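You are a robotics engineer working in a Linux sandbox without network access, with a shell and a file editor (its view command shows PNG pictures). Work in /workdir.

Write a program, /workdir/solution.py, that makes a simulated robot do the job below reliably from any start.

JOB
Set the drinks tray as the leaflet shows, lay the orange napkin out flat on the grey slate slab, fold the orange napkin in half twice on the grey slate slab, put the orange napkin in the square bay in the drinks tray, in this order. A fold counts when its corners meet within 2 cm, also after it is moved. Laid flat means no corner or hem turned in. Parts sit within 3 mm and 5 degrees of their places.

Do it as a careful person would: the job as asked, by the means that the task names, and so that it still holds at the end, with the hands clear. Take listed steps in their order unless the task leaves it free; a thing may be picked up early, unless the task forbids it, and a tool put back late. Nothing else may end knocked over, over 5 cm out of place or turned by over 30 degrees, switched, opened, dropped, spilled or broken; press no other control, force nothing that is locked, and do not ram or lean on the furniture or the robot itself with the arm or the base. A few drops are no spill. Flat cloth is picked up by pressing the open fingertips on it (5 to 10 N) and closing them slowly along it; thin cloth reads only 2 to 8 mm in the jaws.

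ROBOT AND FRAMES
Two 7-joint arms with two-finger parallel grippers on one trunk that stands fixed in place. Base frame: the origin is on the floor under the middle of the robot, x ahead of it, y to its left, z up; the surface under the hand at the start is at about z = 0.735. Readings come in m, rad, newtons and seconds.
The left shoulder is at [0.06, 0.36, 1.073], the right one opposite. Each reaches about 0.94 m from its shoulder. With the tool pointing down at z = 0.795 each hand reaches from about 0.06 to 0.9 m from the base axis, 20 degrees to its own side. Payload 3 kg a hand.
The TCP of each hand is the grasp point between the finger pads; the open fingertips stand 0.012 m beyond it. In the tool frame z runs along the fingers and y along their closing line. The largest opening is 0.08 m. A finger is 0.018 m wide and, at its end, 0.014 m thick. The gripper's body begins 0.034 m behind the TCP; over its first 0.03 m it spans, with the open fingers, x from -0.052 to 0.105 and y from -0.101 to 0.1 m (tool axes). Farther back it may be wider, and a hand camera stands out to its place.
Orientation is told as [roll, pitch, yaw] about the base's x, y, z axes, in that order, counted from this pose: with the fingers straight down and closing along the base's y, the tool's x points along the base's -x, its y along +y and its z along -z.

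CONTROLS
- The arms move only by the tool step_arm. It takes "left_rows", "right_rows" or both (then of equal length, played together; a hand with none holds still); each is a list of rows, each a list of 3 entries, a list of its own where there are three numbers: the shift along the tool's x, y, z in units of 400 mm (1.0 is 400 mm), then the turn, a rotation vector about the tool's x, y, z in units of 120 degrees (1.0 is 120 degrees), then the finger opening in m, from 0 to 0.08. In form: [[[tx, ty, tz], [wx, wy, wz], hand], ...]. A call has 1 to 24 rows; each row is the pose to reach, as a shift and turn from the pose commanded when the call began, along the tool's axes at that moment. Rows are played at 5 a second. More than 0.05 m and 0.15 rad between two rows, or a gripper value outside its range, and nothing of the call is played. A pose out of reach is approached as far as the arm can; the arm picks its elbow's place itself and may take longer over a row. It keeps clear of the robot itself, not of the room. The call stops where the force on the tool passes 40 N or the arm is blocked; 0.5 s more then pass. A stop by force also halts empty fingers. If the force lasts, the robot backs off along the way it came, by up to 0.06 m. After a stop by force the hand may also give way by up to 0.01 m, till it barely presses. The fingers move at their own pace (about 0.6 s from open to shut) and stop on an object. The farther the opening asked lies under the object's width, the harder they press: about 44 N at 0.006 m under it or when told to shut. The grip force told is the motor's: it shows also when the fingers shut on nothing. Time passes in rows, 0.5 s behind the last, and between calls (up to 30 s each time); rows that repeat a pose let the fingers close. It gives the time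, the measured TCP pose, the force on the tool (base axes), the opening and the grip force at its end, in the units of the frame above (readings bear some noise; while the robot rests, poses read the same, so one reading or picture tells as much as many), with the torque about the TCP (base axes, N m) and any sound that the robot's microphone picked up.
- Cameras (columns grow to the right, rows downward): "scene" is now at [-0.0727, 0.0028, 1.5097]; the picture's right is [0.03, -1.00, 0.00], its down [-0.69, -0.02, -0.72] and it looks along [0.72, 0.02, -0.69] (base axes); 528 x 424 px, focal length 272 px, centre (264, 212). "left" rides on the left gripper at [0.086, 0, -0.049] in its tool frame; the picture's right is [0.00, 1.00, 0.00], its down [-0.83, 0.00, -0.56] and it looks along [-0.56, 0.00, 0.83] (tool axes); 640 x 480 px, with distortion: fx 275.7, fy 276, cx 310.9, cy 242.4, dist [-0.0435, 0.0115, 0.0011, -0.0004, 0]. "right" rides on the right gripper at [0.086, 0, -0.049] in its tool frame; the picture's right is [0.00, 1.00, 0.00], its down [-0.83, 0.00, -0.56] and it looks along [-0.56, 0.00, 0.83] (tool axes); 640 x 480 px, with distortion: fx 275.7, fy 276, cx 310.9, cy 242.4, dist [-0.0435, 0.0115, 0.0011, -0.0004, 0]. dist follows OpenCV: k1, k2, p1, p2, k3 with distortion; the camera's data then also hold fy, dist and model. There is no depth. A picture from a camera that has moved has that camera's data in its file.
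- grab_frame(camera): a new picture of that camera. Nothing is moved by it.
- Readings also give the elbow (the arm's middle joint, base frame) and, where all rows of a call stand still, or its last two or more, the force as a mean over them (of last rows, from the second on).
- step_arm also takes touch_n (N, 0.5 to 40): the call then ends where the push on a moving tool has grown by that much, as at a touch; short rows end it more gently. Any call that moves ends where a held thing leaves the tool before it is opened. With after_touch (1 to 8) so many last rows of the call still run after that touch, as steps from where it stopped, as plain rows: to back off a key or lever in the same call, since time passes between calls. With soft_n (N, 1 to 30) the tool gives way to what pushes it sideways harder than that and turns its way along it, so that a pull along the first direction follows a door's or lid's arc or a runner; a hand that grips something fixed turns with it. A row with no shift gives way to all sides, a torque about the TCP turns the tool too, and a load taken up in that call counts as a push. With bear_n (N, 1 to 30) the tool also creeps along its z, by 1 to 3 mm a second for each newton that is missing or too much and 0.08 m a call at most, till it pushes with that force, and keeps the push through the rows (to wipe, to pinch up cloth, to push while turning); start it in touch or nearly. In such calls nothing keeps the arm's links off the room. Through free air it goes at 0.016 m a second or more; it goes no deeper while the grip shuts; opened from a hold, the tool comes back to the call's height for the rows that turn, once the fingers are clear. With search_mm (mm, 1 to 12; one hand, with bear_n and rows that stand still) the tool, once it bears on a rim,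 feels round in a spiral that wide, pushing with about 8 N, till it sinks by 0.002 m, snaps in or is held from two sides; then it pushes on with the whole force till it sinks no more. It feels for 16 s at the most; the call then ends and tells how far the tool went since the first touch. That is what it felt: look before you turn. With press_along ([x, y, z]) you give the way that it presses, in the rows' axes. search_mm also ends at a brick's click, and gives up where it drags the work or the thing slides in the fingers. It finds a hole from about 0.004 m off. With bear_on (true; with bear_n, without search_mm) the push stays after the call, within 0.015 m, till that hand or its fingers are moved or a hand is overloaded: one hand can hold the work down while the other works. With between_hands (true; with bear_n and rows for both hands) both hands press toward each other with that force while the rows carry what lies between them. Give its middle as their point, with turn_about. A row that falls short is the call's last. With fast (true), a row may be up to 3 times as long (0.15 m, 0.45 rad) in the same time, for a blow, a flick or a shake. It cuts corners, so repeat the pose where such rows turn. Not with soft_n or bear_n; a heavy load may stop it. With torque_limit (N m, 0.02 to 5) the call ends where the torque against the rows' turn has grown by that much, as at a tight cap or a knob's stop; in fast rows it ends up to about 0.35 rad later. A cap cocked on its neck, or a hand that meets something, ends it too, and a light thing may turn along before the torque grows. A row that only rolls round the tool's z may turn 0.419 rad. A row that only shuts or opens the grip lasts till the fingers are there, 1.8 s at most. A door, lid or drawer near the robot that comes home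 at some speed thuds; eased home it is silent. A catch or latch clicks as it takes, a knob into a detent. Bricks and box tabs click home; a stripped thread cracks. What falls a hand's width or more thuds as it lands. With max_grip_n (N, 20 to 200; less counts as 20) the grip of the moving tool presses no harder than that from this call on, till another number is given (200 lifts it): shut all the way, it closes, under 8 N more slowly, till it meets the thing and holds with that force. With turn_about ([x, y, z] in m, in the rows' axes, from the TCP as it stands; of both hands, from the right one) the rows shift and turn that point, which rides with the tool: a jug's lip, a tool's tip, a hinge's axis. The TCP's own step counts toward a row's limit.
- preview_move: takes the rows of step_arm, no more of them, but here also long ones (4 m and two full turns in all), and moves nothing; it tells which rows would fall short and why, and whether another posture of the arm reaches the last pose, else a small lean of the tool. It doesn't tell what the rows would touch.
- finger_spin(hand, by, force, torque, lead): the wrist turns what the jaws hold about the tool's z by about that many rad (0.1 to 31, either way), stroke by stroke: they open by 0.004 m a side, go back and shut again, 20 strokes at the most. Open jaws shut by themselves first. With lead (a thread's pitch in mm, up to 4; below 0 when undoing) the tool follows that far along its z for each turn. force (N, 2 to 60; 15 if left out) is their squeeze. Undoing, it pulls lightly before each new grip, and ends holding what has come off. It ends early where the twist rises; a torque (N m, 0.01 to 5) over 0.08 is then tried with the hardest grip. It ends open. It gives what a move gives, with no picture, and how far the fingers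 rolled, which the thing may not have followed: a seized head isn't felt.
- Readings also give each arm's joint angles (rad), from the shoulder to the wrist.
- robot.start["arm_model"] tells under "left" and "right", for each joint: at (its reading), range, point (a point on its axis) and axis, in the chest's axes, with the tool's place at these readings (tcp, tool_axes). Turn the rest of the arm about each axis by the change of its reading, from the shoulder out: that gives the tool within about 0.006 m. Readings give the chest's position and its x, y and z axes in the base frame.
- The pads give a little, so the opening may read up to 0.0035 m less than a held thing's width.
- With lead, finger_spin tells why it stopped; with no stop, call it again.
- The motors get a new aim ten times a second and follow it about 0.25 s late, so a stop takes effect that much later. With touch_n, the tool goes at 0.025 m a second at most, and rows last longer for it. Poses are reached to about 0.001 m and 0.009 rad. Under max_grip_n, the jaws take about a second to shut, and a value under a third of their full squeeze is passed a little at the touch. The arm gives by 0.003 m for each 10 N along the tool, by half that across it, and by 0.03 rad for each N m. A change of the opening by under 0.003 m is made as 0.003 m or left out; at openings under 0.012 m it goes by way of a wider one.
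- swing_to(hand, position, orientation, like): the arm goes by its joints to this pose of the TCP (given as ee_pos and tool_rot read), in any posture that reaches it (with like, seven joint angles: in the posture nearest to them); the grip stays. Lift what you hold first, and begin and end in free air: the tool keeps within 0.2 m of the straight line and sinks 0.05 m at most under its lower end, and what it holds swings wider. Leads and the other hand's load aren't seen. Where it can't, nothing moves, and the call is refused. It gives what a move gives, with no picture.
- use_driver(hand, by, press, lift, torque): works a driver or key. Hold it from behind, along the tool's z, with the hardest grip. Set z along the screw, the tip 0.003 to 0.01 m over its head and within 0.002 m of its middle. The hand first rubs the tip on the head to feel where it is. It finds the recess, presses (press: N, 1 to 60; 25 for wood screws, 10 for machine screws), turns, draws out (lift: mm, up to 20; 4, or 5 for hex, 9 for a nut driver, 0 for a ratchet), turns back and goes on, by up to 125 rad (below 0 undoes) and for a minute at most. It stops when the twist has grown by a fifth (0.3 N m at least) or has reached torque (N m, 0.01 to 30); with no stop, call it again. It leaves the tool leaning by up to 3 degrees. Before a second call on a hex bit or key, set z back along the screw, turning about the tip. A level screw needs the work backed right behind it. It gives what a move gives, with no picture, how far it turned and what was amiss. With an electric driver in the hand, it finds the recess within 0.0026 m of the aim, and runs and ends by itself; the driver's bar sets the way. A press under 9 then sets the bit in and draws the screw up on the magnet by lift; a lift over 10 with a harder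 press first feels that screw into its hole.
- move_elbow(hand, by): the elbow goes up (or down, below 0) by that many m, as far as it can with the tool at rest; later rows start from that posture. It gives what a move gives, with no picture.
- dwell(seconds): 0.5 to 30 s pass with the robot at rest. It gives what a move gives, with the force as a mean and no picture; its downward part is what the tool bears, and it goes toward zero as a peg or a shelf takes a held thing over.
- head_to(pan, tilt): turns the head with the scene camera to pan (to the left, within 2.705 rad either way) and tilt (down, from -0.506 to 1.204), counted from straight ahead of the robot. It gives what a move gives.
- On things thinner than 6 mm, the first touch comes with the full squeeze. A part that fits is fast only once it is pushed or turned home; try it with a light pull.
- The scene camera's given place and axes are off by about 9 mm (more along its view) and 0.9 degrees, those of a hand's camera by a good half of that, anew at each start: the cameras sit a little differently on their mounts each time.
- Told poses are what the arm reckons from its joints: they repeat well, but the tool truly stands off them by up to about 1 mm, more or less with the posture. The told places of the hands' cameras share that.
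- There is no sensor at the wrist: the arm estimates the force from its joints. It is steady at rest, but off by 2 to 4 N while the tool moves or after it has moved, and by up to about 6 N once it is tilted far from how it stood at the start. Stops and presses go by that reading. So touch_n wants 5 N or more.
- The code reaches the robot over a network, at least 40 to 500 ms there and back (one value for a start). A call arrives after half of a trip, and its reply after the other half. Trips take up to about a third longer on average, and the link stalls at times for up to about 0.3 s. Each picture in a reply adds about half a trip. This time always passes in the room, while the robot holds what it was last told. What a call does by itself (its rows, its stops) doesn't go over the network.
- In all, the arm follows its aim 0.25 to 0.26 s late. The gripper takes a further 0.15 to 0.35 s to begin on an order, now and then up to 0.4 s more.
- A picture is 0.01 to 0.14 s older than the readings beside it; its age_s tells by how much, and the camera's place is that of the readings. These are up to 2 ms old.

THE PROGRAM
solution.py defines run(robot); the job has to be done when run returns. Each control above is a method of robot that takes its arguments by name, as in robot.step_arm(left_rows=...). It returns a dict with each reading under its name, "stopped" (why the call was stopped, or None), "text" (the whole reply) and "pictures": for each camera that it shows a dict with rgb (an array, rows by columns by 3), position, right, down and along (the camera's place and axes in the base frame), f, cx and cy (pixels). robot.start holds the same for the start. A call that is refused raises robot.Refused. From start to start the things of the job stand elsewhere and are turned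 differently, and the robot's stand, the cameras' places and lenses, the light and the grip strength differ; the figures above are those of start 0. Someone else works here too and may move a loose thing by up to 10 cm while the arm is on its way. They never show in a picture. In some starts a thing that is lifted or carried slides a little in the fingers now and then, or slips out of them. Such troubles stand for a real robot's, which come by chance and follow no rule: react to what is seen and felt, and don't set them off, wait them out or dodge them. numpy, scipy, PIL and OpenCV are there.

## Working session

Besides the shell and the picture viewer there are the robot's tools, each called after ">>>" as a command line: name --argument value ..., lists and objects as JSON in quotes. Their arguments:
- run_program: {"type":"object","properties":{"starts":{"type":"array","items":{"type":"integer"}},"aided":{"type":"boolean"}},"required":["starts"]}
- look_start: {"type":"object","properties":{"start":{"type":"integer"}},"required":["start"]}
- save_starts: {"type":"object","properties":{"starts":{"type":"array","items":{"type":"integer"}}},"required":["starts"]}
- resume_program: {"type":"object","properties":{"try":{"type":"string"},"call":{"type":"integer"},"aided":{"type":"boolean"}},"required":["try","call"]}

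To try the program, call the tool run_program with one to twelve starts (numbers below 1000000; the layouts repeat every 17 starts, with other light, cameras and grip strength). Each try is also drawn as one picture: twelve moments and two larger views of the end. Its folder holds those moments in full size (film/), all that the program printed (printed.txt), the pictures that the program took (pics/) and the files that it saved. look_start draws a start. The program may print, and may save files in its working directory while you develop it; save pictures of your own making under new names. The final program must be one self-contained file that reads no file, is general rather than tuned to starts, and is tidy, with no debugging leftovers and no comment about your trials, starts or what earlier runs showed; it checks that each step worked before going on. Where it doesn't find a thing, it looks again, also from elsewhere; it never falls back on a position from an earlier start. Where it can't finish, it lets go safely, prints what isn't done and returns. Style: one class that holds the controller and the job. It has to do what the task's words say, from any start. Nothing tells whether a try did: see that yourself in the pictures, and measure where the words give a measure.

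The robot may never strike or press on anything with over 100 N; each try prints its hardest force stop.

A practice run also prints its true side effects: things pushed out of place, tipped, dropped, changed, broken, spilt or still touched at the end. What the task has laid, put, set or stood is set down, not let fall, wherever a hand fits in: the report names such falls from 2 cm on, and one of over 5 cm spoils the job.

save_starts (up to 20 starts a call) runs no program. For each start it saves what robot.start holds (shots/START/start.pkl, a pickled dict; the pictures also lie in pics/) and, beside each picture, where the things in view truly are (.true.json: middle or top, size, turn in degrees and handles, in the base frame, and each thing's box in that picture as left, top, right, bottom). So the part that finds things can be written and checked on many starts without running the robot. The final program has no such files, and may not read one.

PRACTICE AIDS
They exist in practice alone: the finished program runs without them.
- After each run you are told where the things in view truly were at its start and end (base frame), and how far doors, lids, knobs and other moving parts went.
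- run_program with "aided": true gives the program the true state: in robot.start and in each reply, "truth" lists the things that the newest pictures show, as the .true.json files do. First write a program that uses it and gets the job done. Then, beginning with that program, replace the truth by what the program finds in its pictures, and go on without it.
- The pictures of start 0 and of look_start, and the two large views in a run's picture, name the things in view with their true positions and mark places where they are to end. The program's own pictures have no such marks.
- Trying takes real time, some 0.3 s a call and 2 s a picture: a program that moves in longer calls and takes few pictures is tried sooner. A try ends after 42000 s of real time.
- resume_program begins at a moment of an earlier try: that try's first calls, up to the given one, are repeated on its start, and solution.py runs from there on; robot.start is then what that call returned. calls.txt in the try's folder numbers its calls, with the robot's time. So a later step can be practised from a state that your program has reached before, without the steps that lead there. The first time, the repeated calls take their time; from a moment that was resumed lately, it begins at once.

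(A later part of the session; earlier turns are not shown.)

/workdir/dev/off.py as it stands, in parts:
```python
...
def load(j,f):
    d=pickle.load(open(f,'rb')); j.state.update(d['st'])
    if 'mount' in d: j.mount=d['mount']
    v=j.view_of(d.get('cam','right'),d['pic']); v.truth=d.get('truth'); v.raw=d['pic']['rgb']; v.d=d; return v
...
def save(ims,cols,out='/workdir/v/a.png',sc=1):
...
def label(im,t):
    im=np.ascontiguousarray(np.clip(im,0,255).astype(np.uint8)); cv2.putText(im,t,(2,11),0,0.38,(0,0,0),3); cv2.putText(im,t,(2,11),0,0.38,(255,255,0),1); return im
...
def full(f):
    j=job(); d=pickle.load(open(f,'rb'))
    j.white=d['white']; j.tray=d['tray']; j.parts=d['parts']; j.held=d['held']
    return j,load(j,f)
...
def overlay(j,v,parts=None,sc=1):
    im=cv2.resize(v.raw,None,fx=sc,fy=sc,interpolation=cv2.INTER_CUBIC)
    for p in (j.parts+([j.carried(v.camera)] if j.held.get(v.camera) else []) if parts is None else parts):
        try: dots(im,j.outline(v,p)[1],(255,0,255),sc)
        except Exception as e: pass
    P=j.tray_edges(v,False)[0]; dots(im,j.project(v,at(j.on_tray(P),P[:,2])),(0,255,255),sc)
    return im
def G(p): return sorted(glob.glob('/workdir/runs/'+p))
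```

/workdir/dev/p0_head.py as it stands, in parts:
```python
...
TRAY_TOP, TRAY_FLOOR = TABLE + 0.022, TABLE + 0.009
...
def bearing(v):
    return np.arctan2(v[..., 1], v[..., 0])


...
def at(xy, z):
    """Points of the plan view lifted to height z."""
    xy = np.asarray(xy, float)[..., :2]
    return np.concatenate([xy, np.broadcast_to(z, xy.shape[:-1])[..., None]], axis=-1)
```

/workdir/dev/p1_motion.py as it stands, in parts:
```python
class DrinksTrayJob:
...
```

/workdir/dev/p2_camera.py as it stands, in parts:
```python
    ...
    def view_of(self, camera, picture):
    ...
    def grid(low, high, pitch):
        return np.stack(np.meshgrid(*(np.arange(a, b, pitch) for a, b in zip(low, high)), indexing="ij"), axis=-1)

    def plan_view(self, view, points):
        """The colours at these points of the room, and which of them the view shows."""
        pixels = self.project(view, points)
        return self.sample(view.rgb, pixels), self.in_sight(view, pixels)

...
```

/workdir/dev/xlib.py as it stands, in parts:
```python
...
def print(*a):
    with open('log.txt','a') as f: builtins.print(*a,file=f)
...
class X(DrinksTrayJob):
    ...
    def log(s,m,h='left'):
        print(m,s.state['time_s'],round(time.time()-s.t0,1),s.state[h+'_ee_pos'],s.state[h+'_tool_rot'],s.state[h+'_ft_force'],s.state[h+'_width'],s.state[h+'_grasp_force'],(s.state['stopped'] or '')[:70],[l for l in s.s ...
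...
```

```bash
cd /workdir; cat dev/p9_fold.py dev/tail.py
```

```text
    # ------------------------------------------- folding and stowing the napkin

    @staticmethod
    def tip_pose(hand, spot, height, tilt, apart=0.0, turn=0.0):
        """The pose with the fingertips here, the jaws closing fore and aft, and the fingers tilted to point ahead."""
        axes = rotation(turn * UP) @ rotation([0.0, -tilt, 0.0]) @ attitude(ABREAST[hand], -apart)
        return at(spot, TABLE + height) - FINGER[0][0] * axes[:, 2], axes

    def folding_pose(self, hand, spot, height, apart, turn=0.0):
        """The pose as upright and as near to this height as the reach and the room allow, and its tilt."""
        tilts = np.arange(0.0, 0.9, 0.02)
        positions, axes = map(np.array, zip(*(self.tip_pose(hand, spot, height + 0.015 * tilt, tilt, apart, turn) for tilt in tilts)))
        positions[:, 2] = np.maximum(positions[:, 2], TABLE + 0.006 - (axes[:, 2] @ HAND_CORNERS.T).min(axis=1))
        room = self.clearance(hand, positions, axes, 0.02, self.obstacles())
        best = np.argmax(5 * np.minimum(room, 0.005) + np.minimum(self.spare_reach(hand, positions, axes), 0.003))
        return self.within_reach(hand, positions[best], axes[best]), tilts[best]

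    def slide_out(self, napkin, lane):
        """Draw the near hem out over the table's edge; gives its two corners."""
        self.draw_hem(napkin, 3, np.array([self.edge - OVERHANG, lane]))
        depths, napkin = length(napkin.sides[[0, 2]]), self.survey_napkin()
        ends = napkin.outline[napkin.outline[:, 0] < self.edge + 0.045, 1]
        hems = napkin.points[[1, 2], 0] - depths
        self.note((hems, self.edge))
        if len(ends) < 4 or np.abs(hems - self.edge + OVERHANG).max() > 0.012:
            raise Mishap("the napkin's hem does not lie along the table's edge")
        hems = (hems + self.edge - OVERHANG) / 2
        return {"right": np.array([hems[0], ends.min() + 0.002]), "left": np.array([hems[1], ends.max() - 0.003])}

    def scoop(self, lanes, strokes, apart):
        """Raise a finger of each hand under the overhanging hem, stroke that out to the side and close on it, which takes all layers."""
        def pose(hand, back, height, aside, opening=0.08):
            ahead, up = (-back, height) + opening / 2 * heading(SCOOP_TILT) + FINGER[0][1] * apart[hand] * across(heading(SCOOP_TILT))
            return self.tip_pose(hand, (self.edge + ahead, lanes[hand] + SIDE[hand] * aside), up, SCOOP_TILT, apart[hand])

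        self.make_room_for(next(iter(lanes)))
        for hand in lanes:
            position, axes = pose(hand, 0.05, 0.13, 0.05)
            upright = position + 0.06 * UP, attitude(ABREAST[hand])
            if not self.swing_arm(hand, *upright, EDGE_POSTURES[hand][0]):
                self.travel(hand, *upright)
                self.swing_arm(hand, *upright, EDGE_POSTURES[hand][0])
            self.swing_arm(hand, position, axes, EDGE_POSTURES[hand][1])
            self.through(hand, [pose(hand, 0.045, height, 0.05) for height in (0.06, -0.027)], 0.08, 0.025)
        for hand in lanes:
            inside = -strokes[hand]
            for stops, step in ((((0.045, -0.027),), 0.02), (((0.002, -0.027), (0.002, -0.027), (0.002, 0.004)), 0.006)):
                self.through(hand, [pose(hand, *stop, inside) for stop in stops], step=step)
                self.check_arrival(hand, pose(hand, *stops[-1], inside)[0])
            closing = [(*pose(hand, 0.002, 0.005, inside, w), max(w - 0.004, 0.008)) for w in np.linspace(0.08, 0.008, 19)]
            stroking = [(*pose(hand, 0.002, 0.005, aside, 0.008), 0.008) for aside in np.arange(inside, 0.001, 0.005)]
            self.play({hand: closing}, max_grip_n=20)
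            self.play({hand: stroking + [(*pose(hand, 0.002, 0.005, 0.0, w), 0.0) for w in (0.008, 0.004, 0.0)]})
            self.play({hand: [(*pose(hand, 0.002, 0.005, 0.0, 0.0), 0.0)]})
            self.pinching.add(hand)
        self.rel('shut')
        self.check_pinches()

    def take_hem(self, napkin, lane, insets, strokes, apart):
        """Get the near hem into the hands, each so far in from the corner named for it; gives the corners and the hands' lanes."""
        depth = length(napkin.sides[0])
        for _ in range(3):
            try:
                corners = self.slide_out(napkin, lane)
                lanes = {hand: corners[side][1] - SIDE[side] * inset for hand, (side, inset) in insets.items()}
                self.scoop(lanes, strokes, apart)
                return corners, lanes
            except Mishap as mishap:
                self.note(mishap)
                self.release(insets)
                self.draw_hem(self.survey_napkin(), 1, np.array([self.slab[0, 0] + 0.015 + depth, lane]))
                napkin = self.survey_napkin()
                if abs(length(napkin.sides[[0, 2]]) - depth).max() > 0.012:
                    break
        raise Mishap("the hands do not get hold of the napkin's hem")

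    def far_corner(self, hand, point):
        """The corner near this point where the far hem of the lying half meets its side."""
        napkin = self.see_napkin(self.look(hand), TABLE + 0.004)
        ahead, out = ((napkin.outline - point) * (1, SIDE[hand])).T if napkin else np.zeros((2, 0))
        side = out[(np.abs(ahead + 0.04) < 0.018) & (np.abs(out) < 0.045)]
        end = ahead[(np.abs(out - np.median(side) + 0.035) < 0.025) & (np.abs(ahead) < 0.045)] if len(side) else []
        if len(end) < 5:
            raise Mishap("the napkin has not followed the hands")
        return point + (np.median(end), SIDE[hand] * np.median(side))

    def folding_lane(self, width):
        """Where the middle of a napkin this wide has to lie for the right hand to fold it most upright."""
        lanes = np.arange(self.slab[0, 1] + 0.02 + width / 2, self.slab[1, 1] - 0.012 - width / 2, 0.007)
        return min(lanes, key=lambda lane: 0.1 * abs(lane - self.stage[1]) + sum(
            self.folding_pose("right", (self.slab[0, 0] + ahead, lane - width / 2 + 0.013), 0.009, 0.24)[1] for ahead in (0.115, 0.125, 0.145)))

    def fold(self, napkin, width, strokes, apart, allowance):
        """Take the near corners over to the far ones."""
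        lane = self.folding_lane(width)
        corners, lanes = self.take_hem(napkin, lane, {hand: (hand, INSET) for hand in HANDS}, strokes, apart)
        spare = {hand: self.edge - corners[hand][0] + 0.006 for hand in HANDS}

        def go(spots, stops, step, turn=0.0):
            routes = {hand: [self.folding_pose(hand, spot + ahead * heading(turn), height, apart[hand], turn)[0] for ahead, height in stops]
                      for hand, spot in spots.items()}
            self.together(routes, step)

        far, shift = self.slab[0, 0] + 0.008 + NAPKIN / 2, lane - width / 2 - corners["right"][1]
        spots = {hand: np.array([far - NAPKIN + spare[hand], lanes[hand] + shift]) for hand in HANDS}
        go(spots, ((0.055, 0.025), (0.0, 0.025), (0.04, 0.072), (0.108, 0.1)), 0.012)
        self.check_pinches()
        goals = {hand: self.far_corner(hand, np.array([far, corners[hand][1] + shift])) for hand in HANDS}
        self.rel('apex', [])
        line = unit(goals["left"] - goals["right"])
        spots = {hand: goals[hand] - SIDE[hand] * INSET * line + spare[hand] * across(line) + allowance[hand] for hand in HANDS}
        go(spots, ((-0.062, 0.08), (-0.026, 0.048), (-0.008, 0.026), (0.0, 0.009)), 0.008, bearing(-across(line)))
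        self.rel('down')
        self.play({hand: [(*self.pose(hand), 0.02)] * 3 for hand in HANDS})
        self.pinching.clear()
        go(spots, ((0.01, 0.01), (0.02, 0.01), (0.03, 0.01), (0.02, 0.06)), 0.008, bearing(-across(line)))
        layers = 0.003 + 0.0025 * NAPKIN / width
        self.stroke((goals["left"] + goals["right"]) / 2, HEMS[1], ((-0.045, 0.016), (-0.022, 0.014), *[(-0.005, layers)] * 2, (0.0, 0.04)), 0.07)
        return self.check_folded(self.survey_napkin(), width, (2,) if width < NAPKIN else (1, 2))

    def check_folded(self, napkin, width, corners=()):
        """A layer that sticks out or is turned in shows in the outline's size or shape."""
        excess = length(napkin.sides[:3]) - (NAPKIN / 2, width, NAPKIN / 2)
        frame = napkin.points.astype(np.float32)
        bulge = max(abs(cv2.pointPolygonTest(frame, point.tolist(), True)) for point in napkin.outline)
        self.note((excess, round(bulge, 4), [round(self.stagger(napkin, k), 4) for k in corners]))
        if excess.max() > 0.017 or excess.min() < -0.02 or bulge > 0.016 or any(self.stagger(napkin, k) > 0.0195 for k in corners):
            raise Mishap("the napkin's corners do not meet")
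        return napkin

    def turn_napkin(self, napkin, turn, goal):
        """Press on the folded napkin's middle, turn it, and slide it to lie square at the goal."""
        place = np.array([goal[0], self.stage[1]])
        for _ in range(4):
            middle, askew = napkin.points.mean(axis=0), bearing(across(napkin.sides[3] - napkin.sides[1]) + napkin.sides[0] - napkin.sides[2])
            if not turn and abs(askew) < 0.15 and length(middle - goal) < 0.02:
                return napkin
            self.drag(middle, place, askew + np.pi / 2 * (length(napkin.sides[0]) > 0.2), turn - askew, 0.08)
            napkin, place, turn = self.survey_napkin(), goal, 0.0
        raise Mishap("the napkin does not follow the fingers")

    def stow(self, napkin):
        """Take the folded napkin by its four hems, near the corners, and lay it in the bay."""
        bay = self.on_tray(BAY_MIDDLE)
        hand, turn = "left" if bay[1] > self.tray[1] else "right", wrap(self.tray[2] + np.pi / 2, np.pi)
        lane = min(self.stage[1], self.shoulder[hand][1] + 0.655)
        napkin = self.turn_napkin(napkin, np.pi, np.array([self.slab[0, 0] + 0.09, lane]))
        corners, lanes = self.take_hem(napkin, lane, {hand: ("right", 0.045)}, {hand: 0.0}, {hand: 0.0})
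        lane = lanes[hand]
        middle = bay + (lane - (corners["left"][1] + corners["right"][1]) / 2) * across(heading(turn))

        def over_bay(ahead, height, tilt=SCOOP_TILT):
            return self.within_reach(hand, *self.tip_pose(hand, middle + ahead * heading(turn), height, tilt, 0.0, turn))

        for route, step in (([self.tip_pose(hand, (self.edge + 0.06, lane), 0.14, SCOOP_TILT)], 0.012),
                            ([self.tip_pose(hand, (self.edge + 0.07, middle[1]), 0.15, SCOOP_TILT), over_bay(0.05, 0.155), over_bay(0.075, 0.14)], 0.02),
                            ([over_bay(0.04, 0.112), over_bay(-0.005, 0.075), over_bay(-0.046, 0.027, 0.5)], 0.01)):
            self.through(hand, route, step=step)
            self.rel('stow', ['scene', hand])
            self.check_pinches()
            self.check_arrival(hand, route[-1][0])
        self.fingers(hand, [0.02] * 3)
        self.pinching.clear()
        self.through(hand, [over_bay(-0.086, 0.067, 0.5)], step=0.008)
        napkin = self.see_round(hand, bay)
        if not napkin or not self.in_bay(self.check_folded(napkin, NAPKIN / 2).outline, -0.004).all():
            raise Mishap("the napkin does not lie within the bay")

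    # ------------------------------------------------------------------ the job

    def serve_napkin(self):
        """Spread, fold and stow the napkin, beginning anew if a step spoils it."""
        self.find_slab(self.view_from_above(np.array([0.69, self.tray[1] + 0.37])))
        for _ in range(5):
            try:
                folded, self.steps_done = self.steps_done > 1, 1
                napkin = self.spread_napkin(folded)
                self.steps_done = 2
                napkin = self.fold(napkin, **FIRST_FOLD)
                napkin = self.turn_napkin(napkin, np.pi / 2, np.array([self.slab[0, 0] + 0.15, self.folding_lane(NAPKIN / 2)]))
                napkin = self.fold(napkin, **SECOND_FOLD)
                self.steps_done = 3
                self.stow(napkin)
                return
            except Mishap as mishap:
                self.note(mishap)
                self.put_down()
        raise Unfinished("the napkin does not stay folded")

    def free_hands(self):
        """Lower what the hands hold till it touches, let go of it and bring them clear."""
        if self.pinching:
            self.put_down()
        for hand in HANDS:
            if self.held[hand]:
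                part = self.carried(hand)
                for spot in self.halfway_spots(part, 0.04)[:1]:
                    self.bring(hand, self.pose(hand)[0] + spot - part.foot + 0.04 * UP, self.pose(hand)[1])
                self.move(hand, at(self.pose(hand)[0], TABLE), step=0.005, touch_n=6)
                self.let_go(hand, self.carried(hand))
        for hand in sorted(HANDS, key=lambda hand: -self.pose(hand)[0][0]):
            self.park(hand)

    def run(self):
        try:
            self.set_tray()
            self.serve_napkin()
        except (Unfinished, self.robot.Refused) as trouble:
            print(f"Not done: {', '.join(STEPS[self.steps_done:])} ({trouble})")
        finally:
            with contextlib.suppress(self.robot.Refused):
                self.free_hands()


def run(robot):
    DrinksTrayJob(robot).run()
```

```bash
cd /workdir; ls runs; ls runs/041_start125 | head -80; cat runs/041_start125/printed.txt | head -60 | cut -c1-220; cat dev/off.py; cat dev/xp.py
```

```text
002_start1
003_start0
004_start0
005_start0
005_start1
005_start3
005_start4
006_start0
006_start1
006_start10
006_start12
006_start13
006_start19
006_start24
006_start28
006_start3
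006_start5
006_start6
006_start9
007_start0
007_start1
007_start9
008_start12
008_start14
008_start2
008_start5
008_start7
008_start9
009_start0
009_start11
009_start3
009_start8
010_start0
010_start10
010_start13
010_start6
011_start0
011_start12
011_start13
012_start0
012_start1
012_start10
012_start12
012_start9
013_start1
014_start1
015_start1
016_start1
017_start0
017_start1
017_start12
017_start3
017_start6
018_start0
018_start1
018_start12
018_start3
018_start6
019_start0
019_start1
019_start12
019_start3
019_start6
020_start15
020_start17
020_start20
020_start22
020_start23
020_start29
020_start36
020_start42
021_start0
022_start3
023_start3
024_start3
025_start3
026_start3
027_start3
028_start3
029_start3
030_start3
031_start3
032_start3
033_start3
034_start3
035_start51
035_start52
035_start53
035_start57
035_start58
035_start60
035_start63
035_start64
036_start3
037_start65
037_start66
037_start67
037_start68
037_start70
037_start74
037_start80
037_start81
038_start82
038_start83
038_start84
038_start85
038_start86
038_start87
038_start88
038_start89
038_start90
038_start91
038_start92
038_start93
039_start100
039_start101
039_start102
039_start103
039_start104
039_start105
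039_start94
039_start95
039_start96
039_start97
039_start98
039_start99
040_start106
040_start107
040_start108
040_start109
040_start110
040_start111
040_start112
040_start113
040_start114
040_start115
040_start116
040_start117
041_start118
041_start119
041_start120
041_start121
041_start122
041_start123
041_start124
041_start125
041_start126
041_start127
041_start128
041_start129
001sv.pkl
002sv.pkl
003sv.pkl
004sv.pkl
005sv.pkl
006sv.pkl
007sv.pkl
008sv.pkl
009sv.pkl
010sv.pkl
011sv.pkl
012sv.pkl
013sv.pkl
014sv.pkl
015sv.pkl
016sv.pkl
017sv.pkl
018sv.pkl
019sv.pkl
020sv.pkl
021sv.pkl
022sv.pkl
023sv.pkl
024sv.pkl
calls.txt
film
film.png
log.txt
printed.txt
solution.py
import glob,pickle,sys,os
src=''.join(open(f).read() for f in sorted(glob.glob('/workdir/dev/p[0-9]*.py')))
open('/tmp/sol_off.py','w').write(src)
exec(compile(src,'/tmp/sol_off.py','exec'),globals())
np.set_printoptions(precision=4,suppress=True,linewidth=200)
SURVEY=[0,1,19,3,5,6,24,9,10,28,12,13]
def job():
    return DrinksTrayJob(SimpleNamespace(start=pickle.load(open('/workdir/shots/0/start.pkl','rb'))))
def load(j,f):
    d=pickle.load(open(f,'rb')); j.state.update(d['st'])
    if 'mount' in d: j.mount=d['mount']
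    v=j.view_of(d.get('cam','right'),d['pic']); v.truth=d.get('truth'); v.raw=d['pic']['rgb']; v.d=d; return v
def truth(vs,name):
    o={}
    for v in vs:
        for t in v.truth:
            if t['name'].endswith(name): o[str(t)]=t
    return list(o.values())
def save(ims,cols,out='/workdir/v/a.png',sc=1):
    ims=[np.clip(i,0,255).astype(np.uint8) for i in ims]
    ims=[np.dstack([i]*3) if i.ndim==2 else i for i in ims]
    H=max(i.shape[0] for i in ims);W=max(i.shape[1] for i in ims)
    ims=[cv2.copyMakeBorder(i,0,H-i.shape[0]+1,0,W-i.shape[1]+1,0) for i in ims]
    while len(ims)%cols: ims.append(ims[0]*0)
    im=np.vstack([np.hstack(ims[i:i+cols]) for i in range(0,len(ims),cols)])[:,:,::-1]
    if sc!=1: im=cv2.resize(im,None,fx=sc,fy=sc,interpolation=cv2.INTER_AREA if sc<1 else cv2.INTER_CUBIC)
    cv2.imwrite(out,im)
def label(im,t):
    im=np.ascontiguousarray(np.clip(im,0,255).astype(np.uint8)); cv2.putText(im,t,(2,11),0,0.38,(0,0,0),3); cv2.putText(im,t,(2,11),0,0.38,(255,255,0),1); return im
NAMES={'decanter':'decanter','stopper':'glass stopper','pot':'olive pot','lid':'pot lid','glass':'liqueur glass','ring':'stopper ring'}
def trueparts(j,vs):
    return [j.part(k,[*t['centre'][:2],t['foot_top_z'][0]]) for k,n in NAMES.items() for t in truth(vs,n)]
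def survey(s):
    cal=pickle.load(open('/workdir/dev/cal.pkl','rb'))
    j=job(); j.mount=cal[s][0]; j.tray=cal[s][1]['right']
    vs=[load(j,f) for f in sorted(glob.glob(f'/workdir/runs/006_start{s}/*.pkl'))]
    j.balance_colours(vs[:5]); j.balance_colours(vs[5:8])
    return j,vs
def full(f):
    j=job(); d=pickle.load(open(f,'rb'))
    j.white=d['white']; j.tray=d['tray']; j.parts=d['parts']; j.held=d['held']
    return j,load(j,f)
def dots(im,P,c,sc=1):
    for q in P: cv2.circle(im,tuple(np.round(np.clip((q+0.5)*sc-0.5,-9999,9999)).astype(int).tolist()),1 if sc>1.5 else 0,c,-1)
def overlay(j,v,parts=None,sc=1):
    im=cv2.resize(v.raw,None,fx=sc,fy=sc,interpolation=cv2.INTER_CUBIC)
    for p in (j.parts+([j.carried(v.camera)] if j.held.get(v.camera) else []) if parts is None else parts):
        try: dots(im,j.outline(v,p)[1],(255,0,255),sc)
        except Exception as e: pass
    P=j.tray_edges(v,False)[0]; dots(im,j.project(v,at(j.on_tray(P),P[:,2])),(0,255,255),sc)
    return im
def G(p): return sorted(glob.glob('/workdir/runs/'+p))
import glob,traceback
class XP(X):
    def look(s,c):
        v=super().look(c)
        if s.slab is not None: s.ntop=s.n; s.tell(s.tag)
        return v
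    def tell(s,tag):
        try:
            n=s.nap(); C=s.corners()
            print('SHOT',s.n,tag,s.state['time_s'],'open',n['lies_open'],'top',n['top_z'],np.round((C-[0,0,TABLE])*1e3).astype(int).tolist(),'sides',np.round(length(C-np.roll(C,1,0))*1e3))
        except Exception as e: print('SHOT',s.n,tag,'no truth')
    def mark(s,a,b):
        f=glob.glob(f'{s.ntop:03d}*.pkl')[0]; d=pickle.load(open(f,'rb')); d.setdefault('marks',[]).append((a,b)); pickle.dump(d,open(f,'wb'))
    def survey_napkin(s):
        s.tag='top'; n=super().survey_napkin(); s.tag='mid'
        print(f'NAP {n.share:.2f}',n.whole.astype(int),np.round(length(n.sides)*1e3).astype(int)); return n
    def pinch(s,h,spot,axes,*a):
        if axes is not None: d=axes[:2,1]*s.opening[h]/2; s.mark(spot-d,spot+d)
        try: super().pinch(h,spot,axes,*a)
        finally: s.log('pinch',h)
    def drag(s,a,b,*k): s.mark(a,b); super().drag(a,b,*k)
    def hang(s,*a):
        r=super().hang(*a); print(f'SPAN {r:.3f}'); return r
    ROUNDS=24; ntop=0
    def study(s,cams):
        n=s.ntop; s.tag='study'
        for c in cams: s.look(c)
        s.tag='mid'; s.ntop=n
    def corner_below(s,*a):
        s.tag='low'
        try: return super().corner_below(*a)
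        finally: s.tag='mid'
    def gaps(s,m):
        C=s.corners(); D=length(C[:,None]-C[None]); print('GAPS',m,np.sort(np.round(D[np.triu_indices(4,1)]*1e3).astype(int)))
    def note(s,m):
        if isinstance(m,Exception): print('MISHAP',m,[f.name for f in traceback.extract_tb(m.__traceback__)][1:],s.state['time_s'])
        else: print('NOTE',*m)
    def find_slab(s,v):
        super().find_slab(v); print('INIT',s.slab.ravel(),s.stage,s.state['time_s']); s.keep()
    def prepare(s):
        try: s.set_tray()
        except Unfinished as e: print('TRAY',e); raise
        s.tag='start'; s.find_slab(s.view_from_above(np.array([0.69,s.tray[1]+0.37])))
        print('INIT',s.slab.ravel(),s.stage,s.state['time_s']); s.keep()
    KEEP=('mount','white','tray','parts','leaflet','heap','slab','stage')
    def keep(s): pickle.dump({k:getattr(s,k) for k in s.KEEP},open('state.pk','wb'))
    @classmethod
    def resume(cls,robot,run):
        st=pickle.load(open(sorted(glob.glob(f'/workdir/runs/{run}/*.pkl'))[0],'rb'))['st']; st.update({k:v for k,v in robot.start.items() if k!='pictures'})
        st.update(robot.dwell(seconds=0.5))
        s=cls(SimpleNamespace(start=st)); s.robot=robot; s.__dict__.update(pickle.load(open(f'/workdir/runs/{run}/state.pk','rb'))); s.keep()
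        s.opening={h:0.0 if s.width(h)<0.012 else min(0.08,s.width(h)) for h in HANDS}; print('INIT'); return s
def guarded(f):
    def run(robot):
        try: f(robot)
        except Exception: print('CRASH',traceback.format_exc()[-700:])
    return run
```

```bash
cd /workdir; cat dev/xlib.py dev/xf.py dev/x19.py dev/x11.py dev/build.sh dev/lg.sh
```

```text
import pickle, time, builtins
def print(*a):
    with open('log.txt','a') as f: builtins.print(*a,file=f)
np.set_printoptions(precision=4,suppress=True,linewidth=200)
class X(DrinksTrayJob):
    t0=time.time(); n=0
    def log(s,m,h='left'):
        print(m,s.state['time_s'],round(time.time()-s.t0,1),s.state[h+'_ee_pos'],s.state[h+'_tool_rot'],s.state[h+'_ft_force'],s.state[h+'_width'],s.state[h+'_grasp_force'],(s.state['stopped'] or '')[:70],[l for l in s.state['text'].split('\n') if 'reach' in l or 'other arm' in l or 'sound' in l or 'search' in l or 'felt' in l])
    def snap(s,c,name=''):
        rep=s.robot.grab_frame(camera=c)
        s.n+=1
        pickle.dump(dict(mount=s.mount,white=s.white,tray=s.tray,parts=s.parts,held=s.held,pic=rep['pictures'][c],cam=c,truth=rep.get('truth'),st={k:v for k,v in s.state.items() if k not in('pictures',)}),open(f'{s.n:03d}{name}.pkl','wb'))
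        if 'truth' in rep: s.state['truth']=rep['truth']
        return rep
    def nap(s):
        return [t for t in s.state['truth'] if 'napkin' in t['name']][0]
    def corners(s): return np.array(s.nap()['own_corners'])
    def yawto(s,h,p,yaw,pitch=0,opening=None,step=0.04):
        p0,R=s.pose(h); e=Rotation.from_matrix(R@FINGERS_DOWN).as_euler('xyz')
        mid=lambda q: bearing(q-s.shoulder[h])-SIDE[h]*0.785
        p=np.array(p,float)
        y0=mid(p0)+wrap(e[2]-mid(p0)); y1=mid(p)+wrap(yaw-mid(p))
        return s.through(h,[(p0+(p-p0)*k,attitude(y0+(y1-y0)*k,e[1]+(pitch-e[1])*k,e[0]*(1-k))) for k in (1/3,2/3,1)],opening,step)
    def xpinch(s,h,xy,yaw,pitch=0,w=0.04,force=7,z0=0.765):
        s.yawto(h,at(xy,0.82),yaw,pitch,w); s.move(h,at(xy,z0))
        s.move(h,at(xy,0.735),step=0.005,touch_n=6); s.log('touch',h)
        s.fingers(h,[w,w]+list(np.arange(w-0.005,0.004,-0.005))+[0,0],bear_n=force)
        s.fingers(h,[0]); s.log('pinch',h)
    def play(s,paths,**o):
        r=super().play(paths,**o); s.left_to_go={h:np.round((s.pose(h)[0]-p[-1][0])*1e3,1) for h,p in paths.items()}
        if r or 'search_mm' in o or 'reach' in s.state['text'] or 'other arm' in s.state['text'] or 'sound' in s.state['text']:
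            for h in paths: s.log(f'  !{h} {s.left_to_go[h]}',h)
        return r
    tag=''
    def look(s,c):
        return s.view_of(c,s.snap(c,s.tag)['pictures'][c])
    NAMES={'decanter':'decanter','stopper':'glass stopper','pot':'olive pot','lid':'pot lid','glass':'liqueur glass','ring':'stopper ring'}
    def err(s,p):
        T=[t for t in s.state.get('truth') or [] if t['name'].endswith(s.NAMES[p.kind])]
        if not T: return None
        c=p.foot+p.axis*PROFILES[p.kind][-1,1]/2
        return np.round(min((c-t['centre'] for t in T),key=length)*1e3,1)
    def survey(s):
        s.tag='sv'; super().survey(); print('SURVEY',s.state['time_s'],s.tray,' '.join(f"{p.kind[:3]}({p.foot[0]:.2f},{p.foot[1]:.2f}){getattr(p,'vote',0)*getattr(p,'quality',0):.2f}" for p in s.parts))
    def plan_step(s,c,g):
        p=super().plan_step(c,g); print('PLAN',g.kind,p.hand,f'cost {p.cost:.1f}',np.round(np.degrees([p.pitch,p.take,p.put])),p.part.foot,p.goal.foot,'' if p.goal is g else f'RELAY {p.goal.axis}',s.state['time_s']); return p
    def take(s,p):
        s.tag='t'+p.part.kind; r=super().take(p); s.log(f' take {r}',p.hand); return r
    def put(s,p):
        s.tag='p'+p.part.kind; r=super().put(p); s.log(f' put {r} {s.err(p.goal)}',p.hand); return r
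    def fit_part(s,views,part,*a,**k):
        r=super().fit_part(views,part,*a,**k)
        if s.tag!='sv': print('   fit',s.n,r.kind,np.round((r.foot-part.foot)*1e3,1),np.round(np.degrees(r.axis-part.axis),1),f'q {r.quality:.2f} err',s.err(r))
        return r
    def fit_tray(s,*a,**k):
        t=s.tray; r=super().fit_tray(*a,**k); print('   tray',s.n,np.round((s.tray-t)*1e3,1),np.round(r,2)); return r
    def fit_tumbled(s,v,k,c):
        t=time.time(); r=super().fit_tumbled(v,k,c); T=[t for t in s.state.get('truth') or [] if t['name'].endswith(s.NAMES[k])]
        T=min(T,key=lambda t:length(t['centre']-c),default={})
        print('TUMBLED',s.n,k,c,r.axis,f'q {r.quality:.2f} v {r.vote:.2f}',s.err(r),'tilt',round(np.degrees(np.arccos(r.axis[2]))),T.get('tilt'),round(time.time()-t)); return r
    def sits_well(s,v,p):
        r=super().sits_well(v,p)
        if (len(v)<3 and (not r or len(v)==2)) or (len(v)>2 and r!=any(q.kind==p.kind and q.seat==p.seat for q in s.parts) and p.kind!='pot'): print('SITS',s.n,p.kind,r,s.err(p))
        return r
    def check_held(s,v,*a):
        h=s.held[v.camera]; super().check_held(v,*a)
        if s.held[v.camera] is not h: print('SLID',s.n,h.kind,(s.held[v.camera].foot-h.foot)*1e3,s.err(s.carried(v.camera)))
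class XF(XP):
    def rel(s,m,cams=None):
        s.study(sorted(s.pinching)[:1] if cams is None else cams); C=s.corners()
        for h in sorted(s.pinching):
            p,a=s.pose(h); R=(C-p-0.012*a[:,2])@a*[1,SIDE[h],-1]*1e3
            print('REL',m,h,round(s.width(h)*1e3,1),[r.round().astype(int).tolist() for r in R if length(r)<70])
    def pairs(s,m):
        C=s.corners(); print('C',m,np.round((C-[0,0,TABLE])*1e3).astype(int).tolist(),'top',round((s.nap()['top_z']-TABLE)*1e3),'open',s.nap()['lies_open'],'gaps',np.sort(np.round(length(C[:,None]-C[None])[np.triu_indices(4,1)]*1e3).astype(int)))
    def survey_napkin(s):
        n=super().survey_napkin()
        if s.steps_done>1: s.pairs(s.n)
        return n
    def see_round(s,*a):
        s.tag='bay'; n=super().see_round(*a)
        if n: print(f'NAP {n.share:.2f}',n.whole.astype(int),np.round(length(n.sides)*1e3).astype(int)); s.pairs('bay')
        return n
def traced(name):
    def f(s,*a,**k):
        print('DO',name,s.n,s.state['time_s']); return getattr(XP,name)(s,*a,**k)
    setattr(XF,name,f)
for name in 'open_out take_near_corners lay_out draw_hem fold stow turn_napkin'.split(): traced(name)
def quiet(name):
    g=getattr(XF,name)
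    def f(s,*a):
        try: g(s,*a)
        except (IndexError,KeyError,TypeError): print('no truth',a[0])
    setattr(XF,name,f)
quiet('rel'); quiet('pairs')
def swing_arm(s,h,p,a,q=None):
    r=XP.swing_arm(s,h,p,a,q); print('SWING',h,r,np.round(p,2),q is not None,np.round(s.state[h+'_joint angles'],2),np.round((s.pose(h)[0]-p)*1e3),s.state['stopped']); return r
XF.swing_arm=swing_arm
def hanging_share(s):
    n=s.ntop; s.tag='hang'; r=XP.hanging_share(s); s.tag='mid'; s.ntop=n; print(f'H{r:.2f}'); return r
XF.hanging_share=hanging_share
def leave(s):
    n=XP.leave_to_right_hand(s); print(f'L{n.share:.2f}' if n else 'L-'); return n
XF.leave_to_right_hand=leave
traced('wipe_corners')
def outermost(s,n,m):
    c=XP.outermost(s,n,m); d=length(c.point-s.pose('left' if 'left' in s.pinching else 'right')[0][:2])
    try: e='~%d'%(1e3*length(s.corners()[:,:2]-c.point).min())
    except Exception: e=''
    print('OUT','t' if 'left' in s.pinching else 'c','%d'%(1e3*d)+e); return c
XF.outermost=outermost
class XT(XF):
    def stow(s,n):
        if not hasattr(s,'forced'):
            s.forced=1; raise Mishap('forced redo')
        return super().stow(n)
    def first_grip(s,n,c,t,folded):
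        if folded and getattr(s,'forced',0)==1 and int(s.robot.start['left_ee_pos'][0]*1e4)%3:
            s.forced=2; return n.centre,s.footing('left',n.centre,[-.8]),0.044
        return super().first_grip(n,c,t,folded)
    def survey_napkin(s):
        s.t1=getattr(s,'t1',s.state['time_s'])
        if s.state['time_s']-s.t1>1700: raise Unfinished('time')
        return super().survey_napkin()
@guarded
def run(robot):
    XT(robot).run(); print('END')
@guarded
def run(robot):
    XF(robot).run(); print('END')
#!/bin/bash
cd /workdir
if [ -z "$1" ]; then cat dev/p[0-9]*.py dev/tail.py | sed '/^ *self\.\(rel\|note\)(/d; s/except Mishap as mishap/except Mishap/; s/self\.ROUNDS/40/' > solution.py; else cat dev/p[0-9]*.py dev/xlib.py $(for f in "$@"; do echo dev/$f; done) > solution.py; fi
python3 dev/lint.py
#!/bin/bash
# unusual lines of a run's log
for r in "$@"; do echo "== $r"; grep -v "changed by as\|^   tray\|^   fit\|take True\|^PLAN.*cost [0-3]\.[0-9].*\]  [0-9]\|put True \[ *-\?[012]\.[0-9]\? \+-\?[012]\.[0-9]\? \+-\?[012]\.[0-9]\? *\]" runs/$r/log.txt | sed 's/stopped in row/row/; s/ hand out of reach, approached as far as the arm can//' | cut -c1-${W:-215}; done
```

```bash
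cd /workdir; cut -c1-200 runs/041_start125/log.txt | head -40; cat > /tmp/a.py <<'E'
exec(open('/workdir/dev/off.py').read())
fs=G('041_start125/*.pkl')
ims=[]
for f in fs[:9]:
    j,v=full(f); ims.append(label(overlay(j,v),f[-10:]))
print(j.tray, [t for t in v.truth if 'tray' in t['name']])
save(ims,3,sc=0.75)
E
python3 /tmp/a.py | cut -c1-600
```

```text
SWING right True [ 0.38 -0.56  1.03] True [-0.59 -0.48  0.03  2.66  0.02  0.96 -0.8 ] [1. 0. 0.] None
   tray 7 [-11.2  -0.5  72.3] [0.14 0.14 0.12 0.08 0.15 0.12 0.12]
   tray 7 [-7.9  1.2 90.9] [0.1  0.11 0.15 0.15 0.19 0.16 0.06]
   tray 7 [-22.4   4.1  80.7] [0.07 0.11 0.07 0.13 0.11 0.1  0.09]
   tray 7 [0.1 0.4 7.8] [0.14 0.17 0.22 0.18 0.22 0.17 0.07]
SWING left True [0.38 0.56 1.03] True [-0.59 -0.48  0.03  2.66  0.02  0.96 -0.8 ] [-0. -1.  0.] None
   tray 15 [-10.8  -3.9  75.8] [0.09 0.12 0.11 0.09 0.19 0.16 0.14]
   tray 15 [-9.7  0.1 68.7] [0.12 0.09 0.14 0.14 0.17 0.14 0.08]
   tray 15 [-23.4   3.   76.9] [0.09 0.09 0.08 0.13 0.1  0.09 0.09]
   tray 15 [-0.4  1.3  0.7] [0.16 0.13 0.21 0.17 0.22 0.16 0.09]
SWING left True [0.38 0.56 1.03] True [-0.59 -0.48  0.03  2.67  0.02  0.95 -0.8 ] [ 0. -0. -0.] None
   tray 23 [-10.1  -5.2  73.3] [0.12 0.13 0.12 0.09 0.19 0.16 0.15]
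   tray 23 [-6.2  0.4 81.7] [0.12 0.11 0.14 0.13 0.17 0.14 0.07]
   tray 23 [-20.3   0.3  66.1] [0.09 0.11 0.1  0.13 0.08 0.08 0.12]
   tray 23 [-0.4  0.9  2.6] [0.18 0.16 0.14 0.13 0.22 0.18 0.16]
SWING left True [0.38 0.56 1.03] True [-0.59 -0.48  0.03  2.66  0.02  0.96 -0.8 ] [-0. -1.  0.] None
Not done: set the drinks tray, lay the napkin out flat, fold the napkin twice, put the napkin in the bay (the tray is not found)
END
[0.72   0.338  2.9322] [{'name': 'walnut drinks tray', 'centre': [0.784, 0.026, 0.746], 'size': [0.39, 0.204, 0.022], 'yaw': 84.0, 'tilt': 0, 'foot_top_z': [0.735, 0.757]}, {'name': 'square bay in the drinks tray', 'top': [0.774, -0.069, 0.743], 'size': [0.182, 0.186], 'yaw': 84.0}]
```

View /workdir/v/a.png

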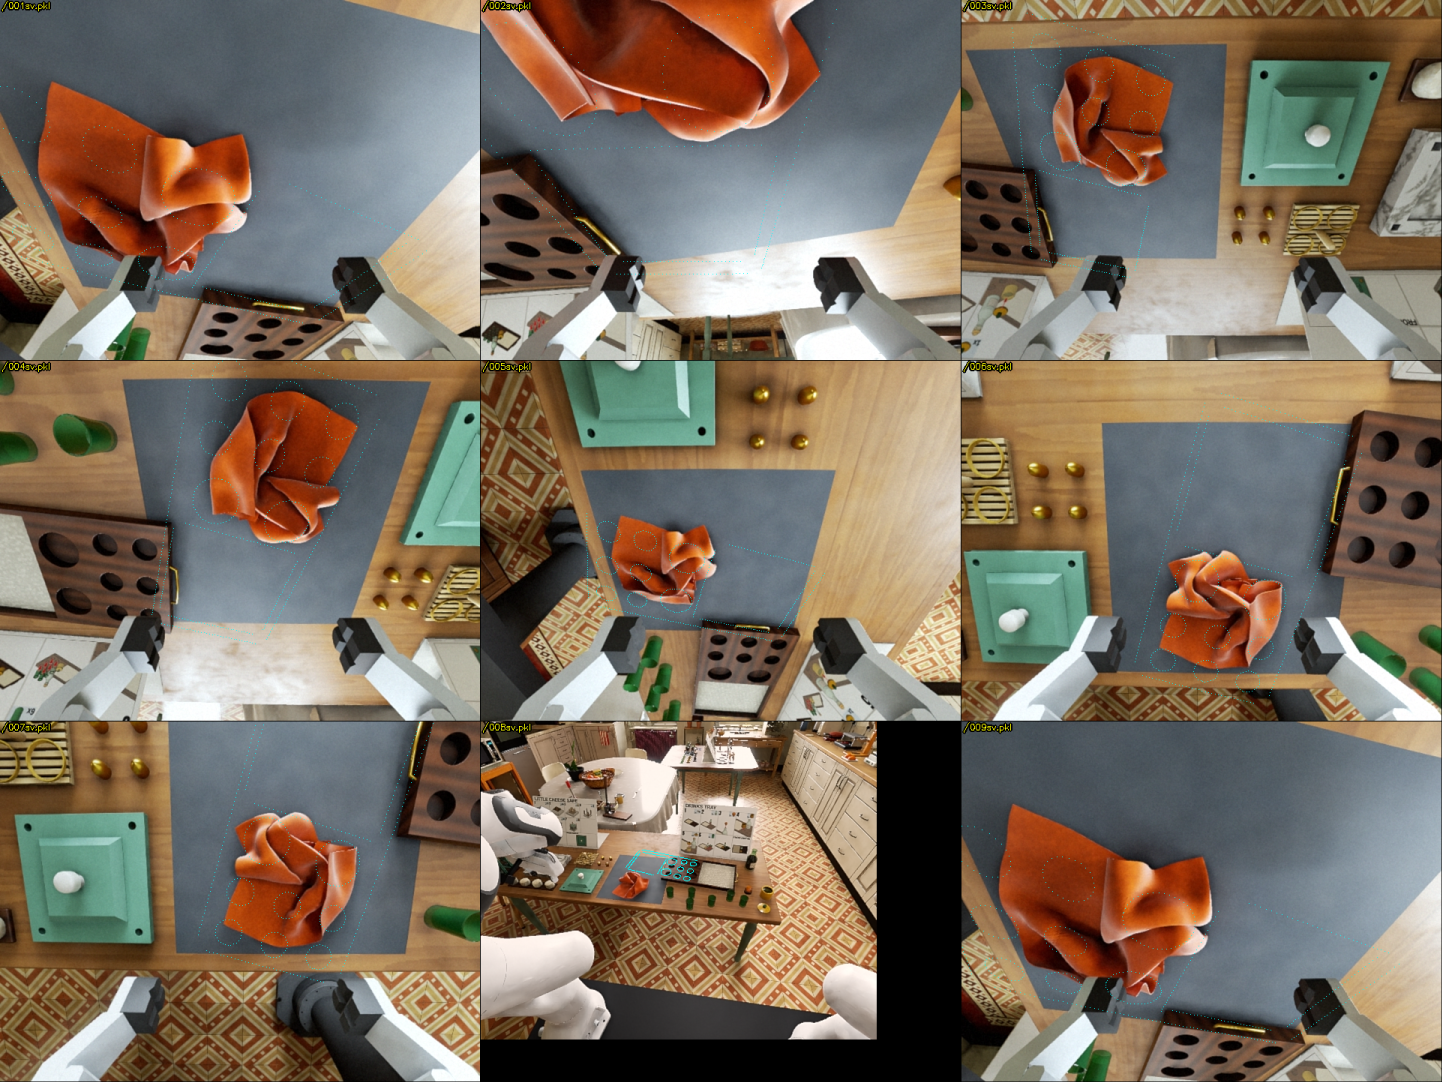

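```bash
cd /workdir; ls shots | tr '\n' ' '; du -sh shots; ls shots/0 shots/0/pics; find /workdir -type f | wc -l; du -sh /workdir
```

```text
0 1 10 11 12 13 14 15 16 2 3 4 5 6 7 8 9 65M	shots
shots/0:
pics
start.pkl

shots/0/pics:
000_left.json
000_left.png
000_left.true.json
000_right.json
000_right.png
000_right.true.json
000_scene.json
000_scene.png
000_scene.true.json
4545
3.3G	/workdir
```

>>> save_starts --starts '[125,23,40,57,74,91,108,122,118,119,120,121,123,124,126,127,128,129,115,116]'

```text
shots/125: start.pkl, pics/000_scene.true.json, pics/000_right.true.json, pics/000_left.true.json
shots/23: start.pkl, pics/000_scene.true.json, pics/000_right.true.json, pics/000_left.true.json
shots/40: start.pkl, pics/000_scene.true.json, pics/000_right.true.json, pics/000_left.true.json
shots/57: start.pkl, pics/000_scene.true.json, pics/000_right.true.json, pics/000_left.true.json
shots/74: start.pkl, pics/000_scene.true.json, pics/000_right.true.json, pics/000_left.true.json
shots/91: start.pkl, pics/000_scene.true.json, pics/000_right.true.json, pics/000_left.true.json
shots/108: start.pkl, pics/000_scene.true.json, pics/000_right.true.json, pics/000_left.true.json
shots/122: start.pkl, pics/000_scene.true.json, pics/000_right.true.json, pics/000_left.true.json
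shots/118: start.pkl, pics/000_scene.true.json, pics/000_right.true.json, pics/000_left.true.json
shots/119: start.pkl, pics/000_scene.true.json, pics/000_right.true.json, pics/000_left.true.json
shots/120: start.pkl, pics/000_scene.true.json, pics/000_right.true.json, pics/000_left.true.json
shots/121: start.pkl, pics/000_scene.true.json, pics/000_right.true.json, pics/000_left.true.json
shots/123: start.pkl, pics/000_scene.true.json, pics/000_right.true.json, pics/000_left.true.json
shots/124: start.pkl, pics/000_scene.true.json, pics/000_right.true.json, pics/000_left.true.json
shots/126: start.pkl, pics/000_scene.true.json, pics/000_right.true.json, pics/000_left.true.json
shots/127: start.pkl, pics/000_scene.true.json, pics/000_right.true.json, pics/000_left.true.json
shots/128: start.pkl, pics/000_scene.true.json, pics/000_right.true.json, pics/000_left.true.json
shots/129: start.pkl, pics/000_scene.true.json, pics/000_right.true.json, pics/000_left.true.json
shots/115: start.pkl, pics/000_scene.true.json, pics/000_right.true.json, pics/000_left.true.json
shots/116: start.pkl, pics/000_scene.true.json, pics/000_right.true.json, pics/000_left.true.json
```

```bash
cd /workdir; cat > dev/t_spot.py <<'E'
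exec(open('/workdir/dev/off.py').read())
import json
S=sorted(int(x) for x in os.listdir('/workdir/shots'))
def start(s):
    st=pickle.load(open(f'/workdir/shots/{s}/start.pkl','rb')); j=DrinksTrayJob(SimpleNamespace(start=st))
    v=j.view_of('scene',st['pictures']['scene'])
    T=json.load(open(f'/workdir/shots/{s}/pics/000_scene.true.json'))
    T=T if isinstance(T,list) else [x for x in T.values() if isinstance(x,list)][0]
    t=[x for x in T if x['name']=='walnut drinks tray'][0]; b=[x for x in T if 'square bay' in x['name']][0]
    return j,v,np.array([*t['centre'][:2],bearing(np.array(t['centre'][:2])-b['top'][:2])])
if __name__=='__main__':
    ims=[]
    for s in [125,23,40,57,74,91,108,6,0,3,12,2]:
        j,v,t=start(s); places=j.grid((0.36,-0.75),(1.16,0.6),0.004)
        c,seen=j.plan_view(v,at(places,TRAY_TOP-0.005)); level=np.log(c+25.0)@[-1.0,2.0,0.0]
        level=(level-np.median(level[seen]))*120+128
        ims+= [label(c[::-1,::-1],str(s)),np.dstack([level[::-1,::-1]]*3)]
    save(ims,4)
E
python3 dev/t_spot.py
```

```text
(no output)
```

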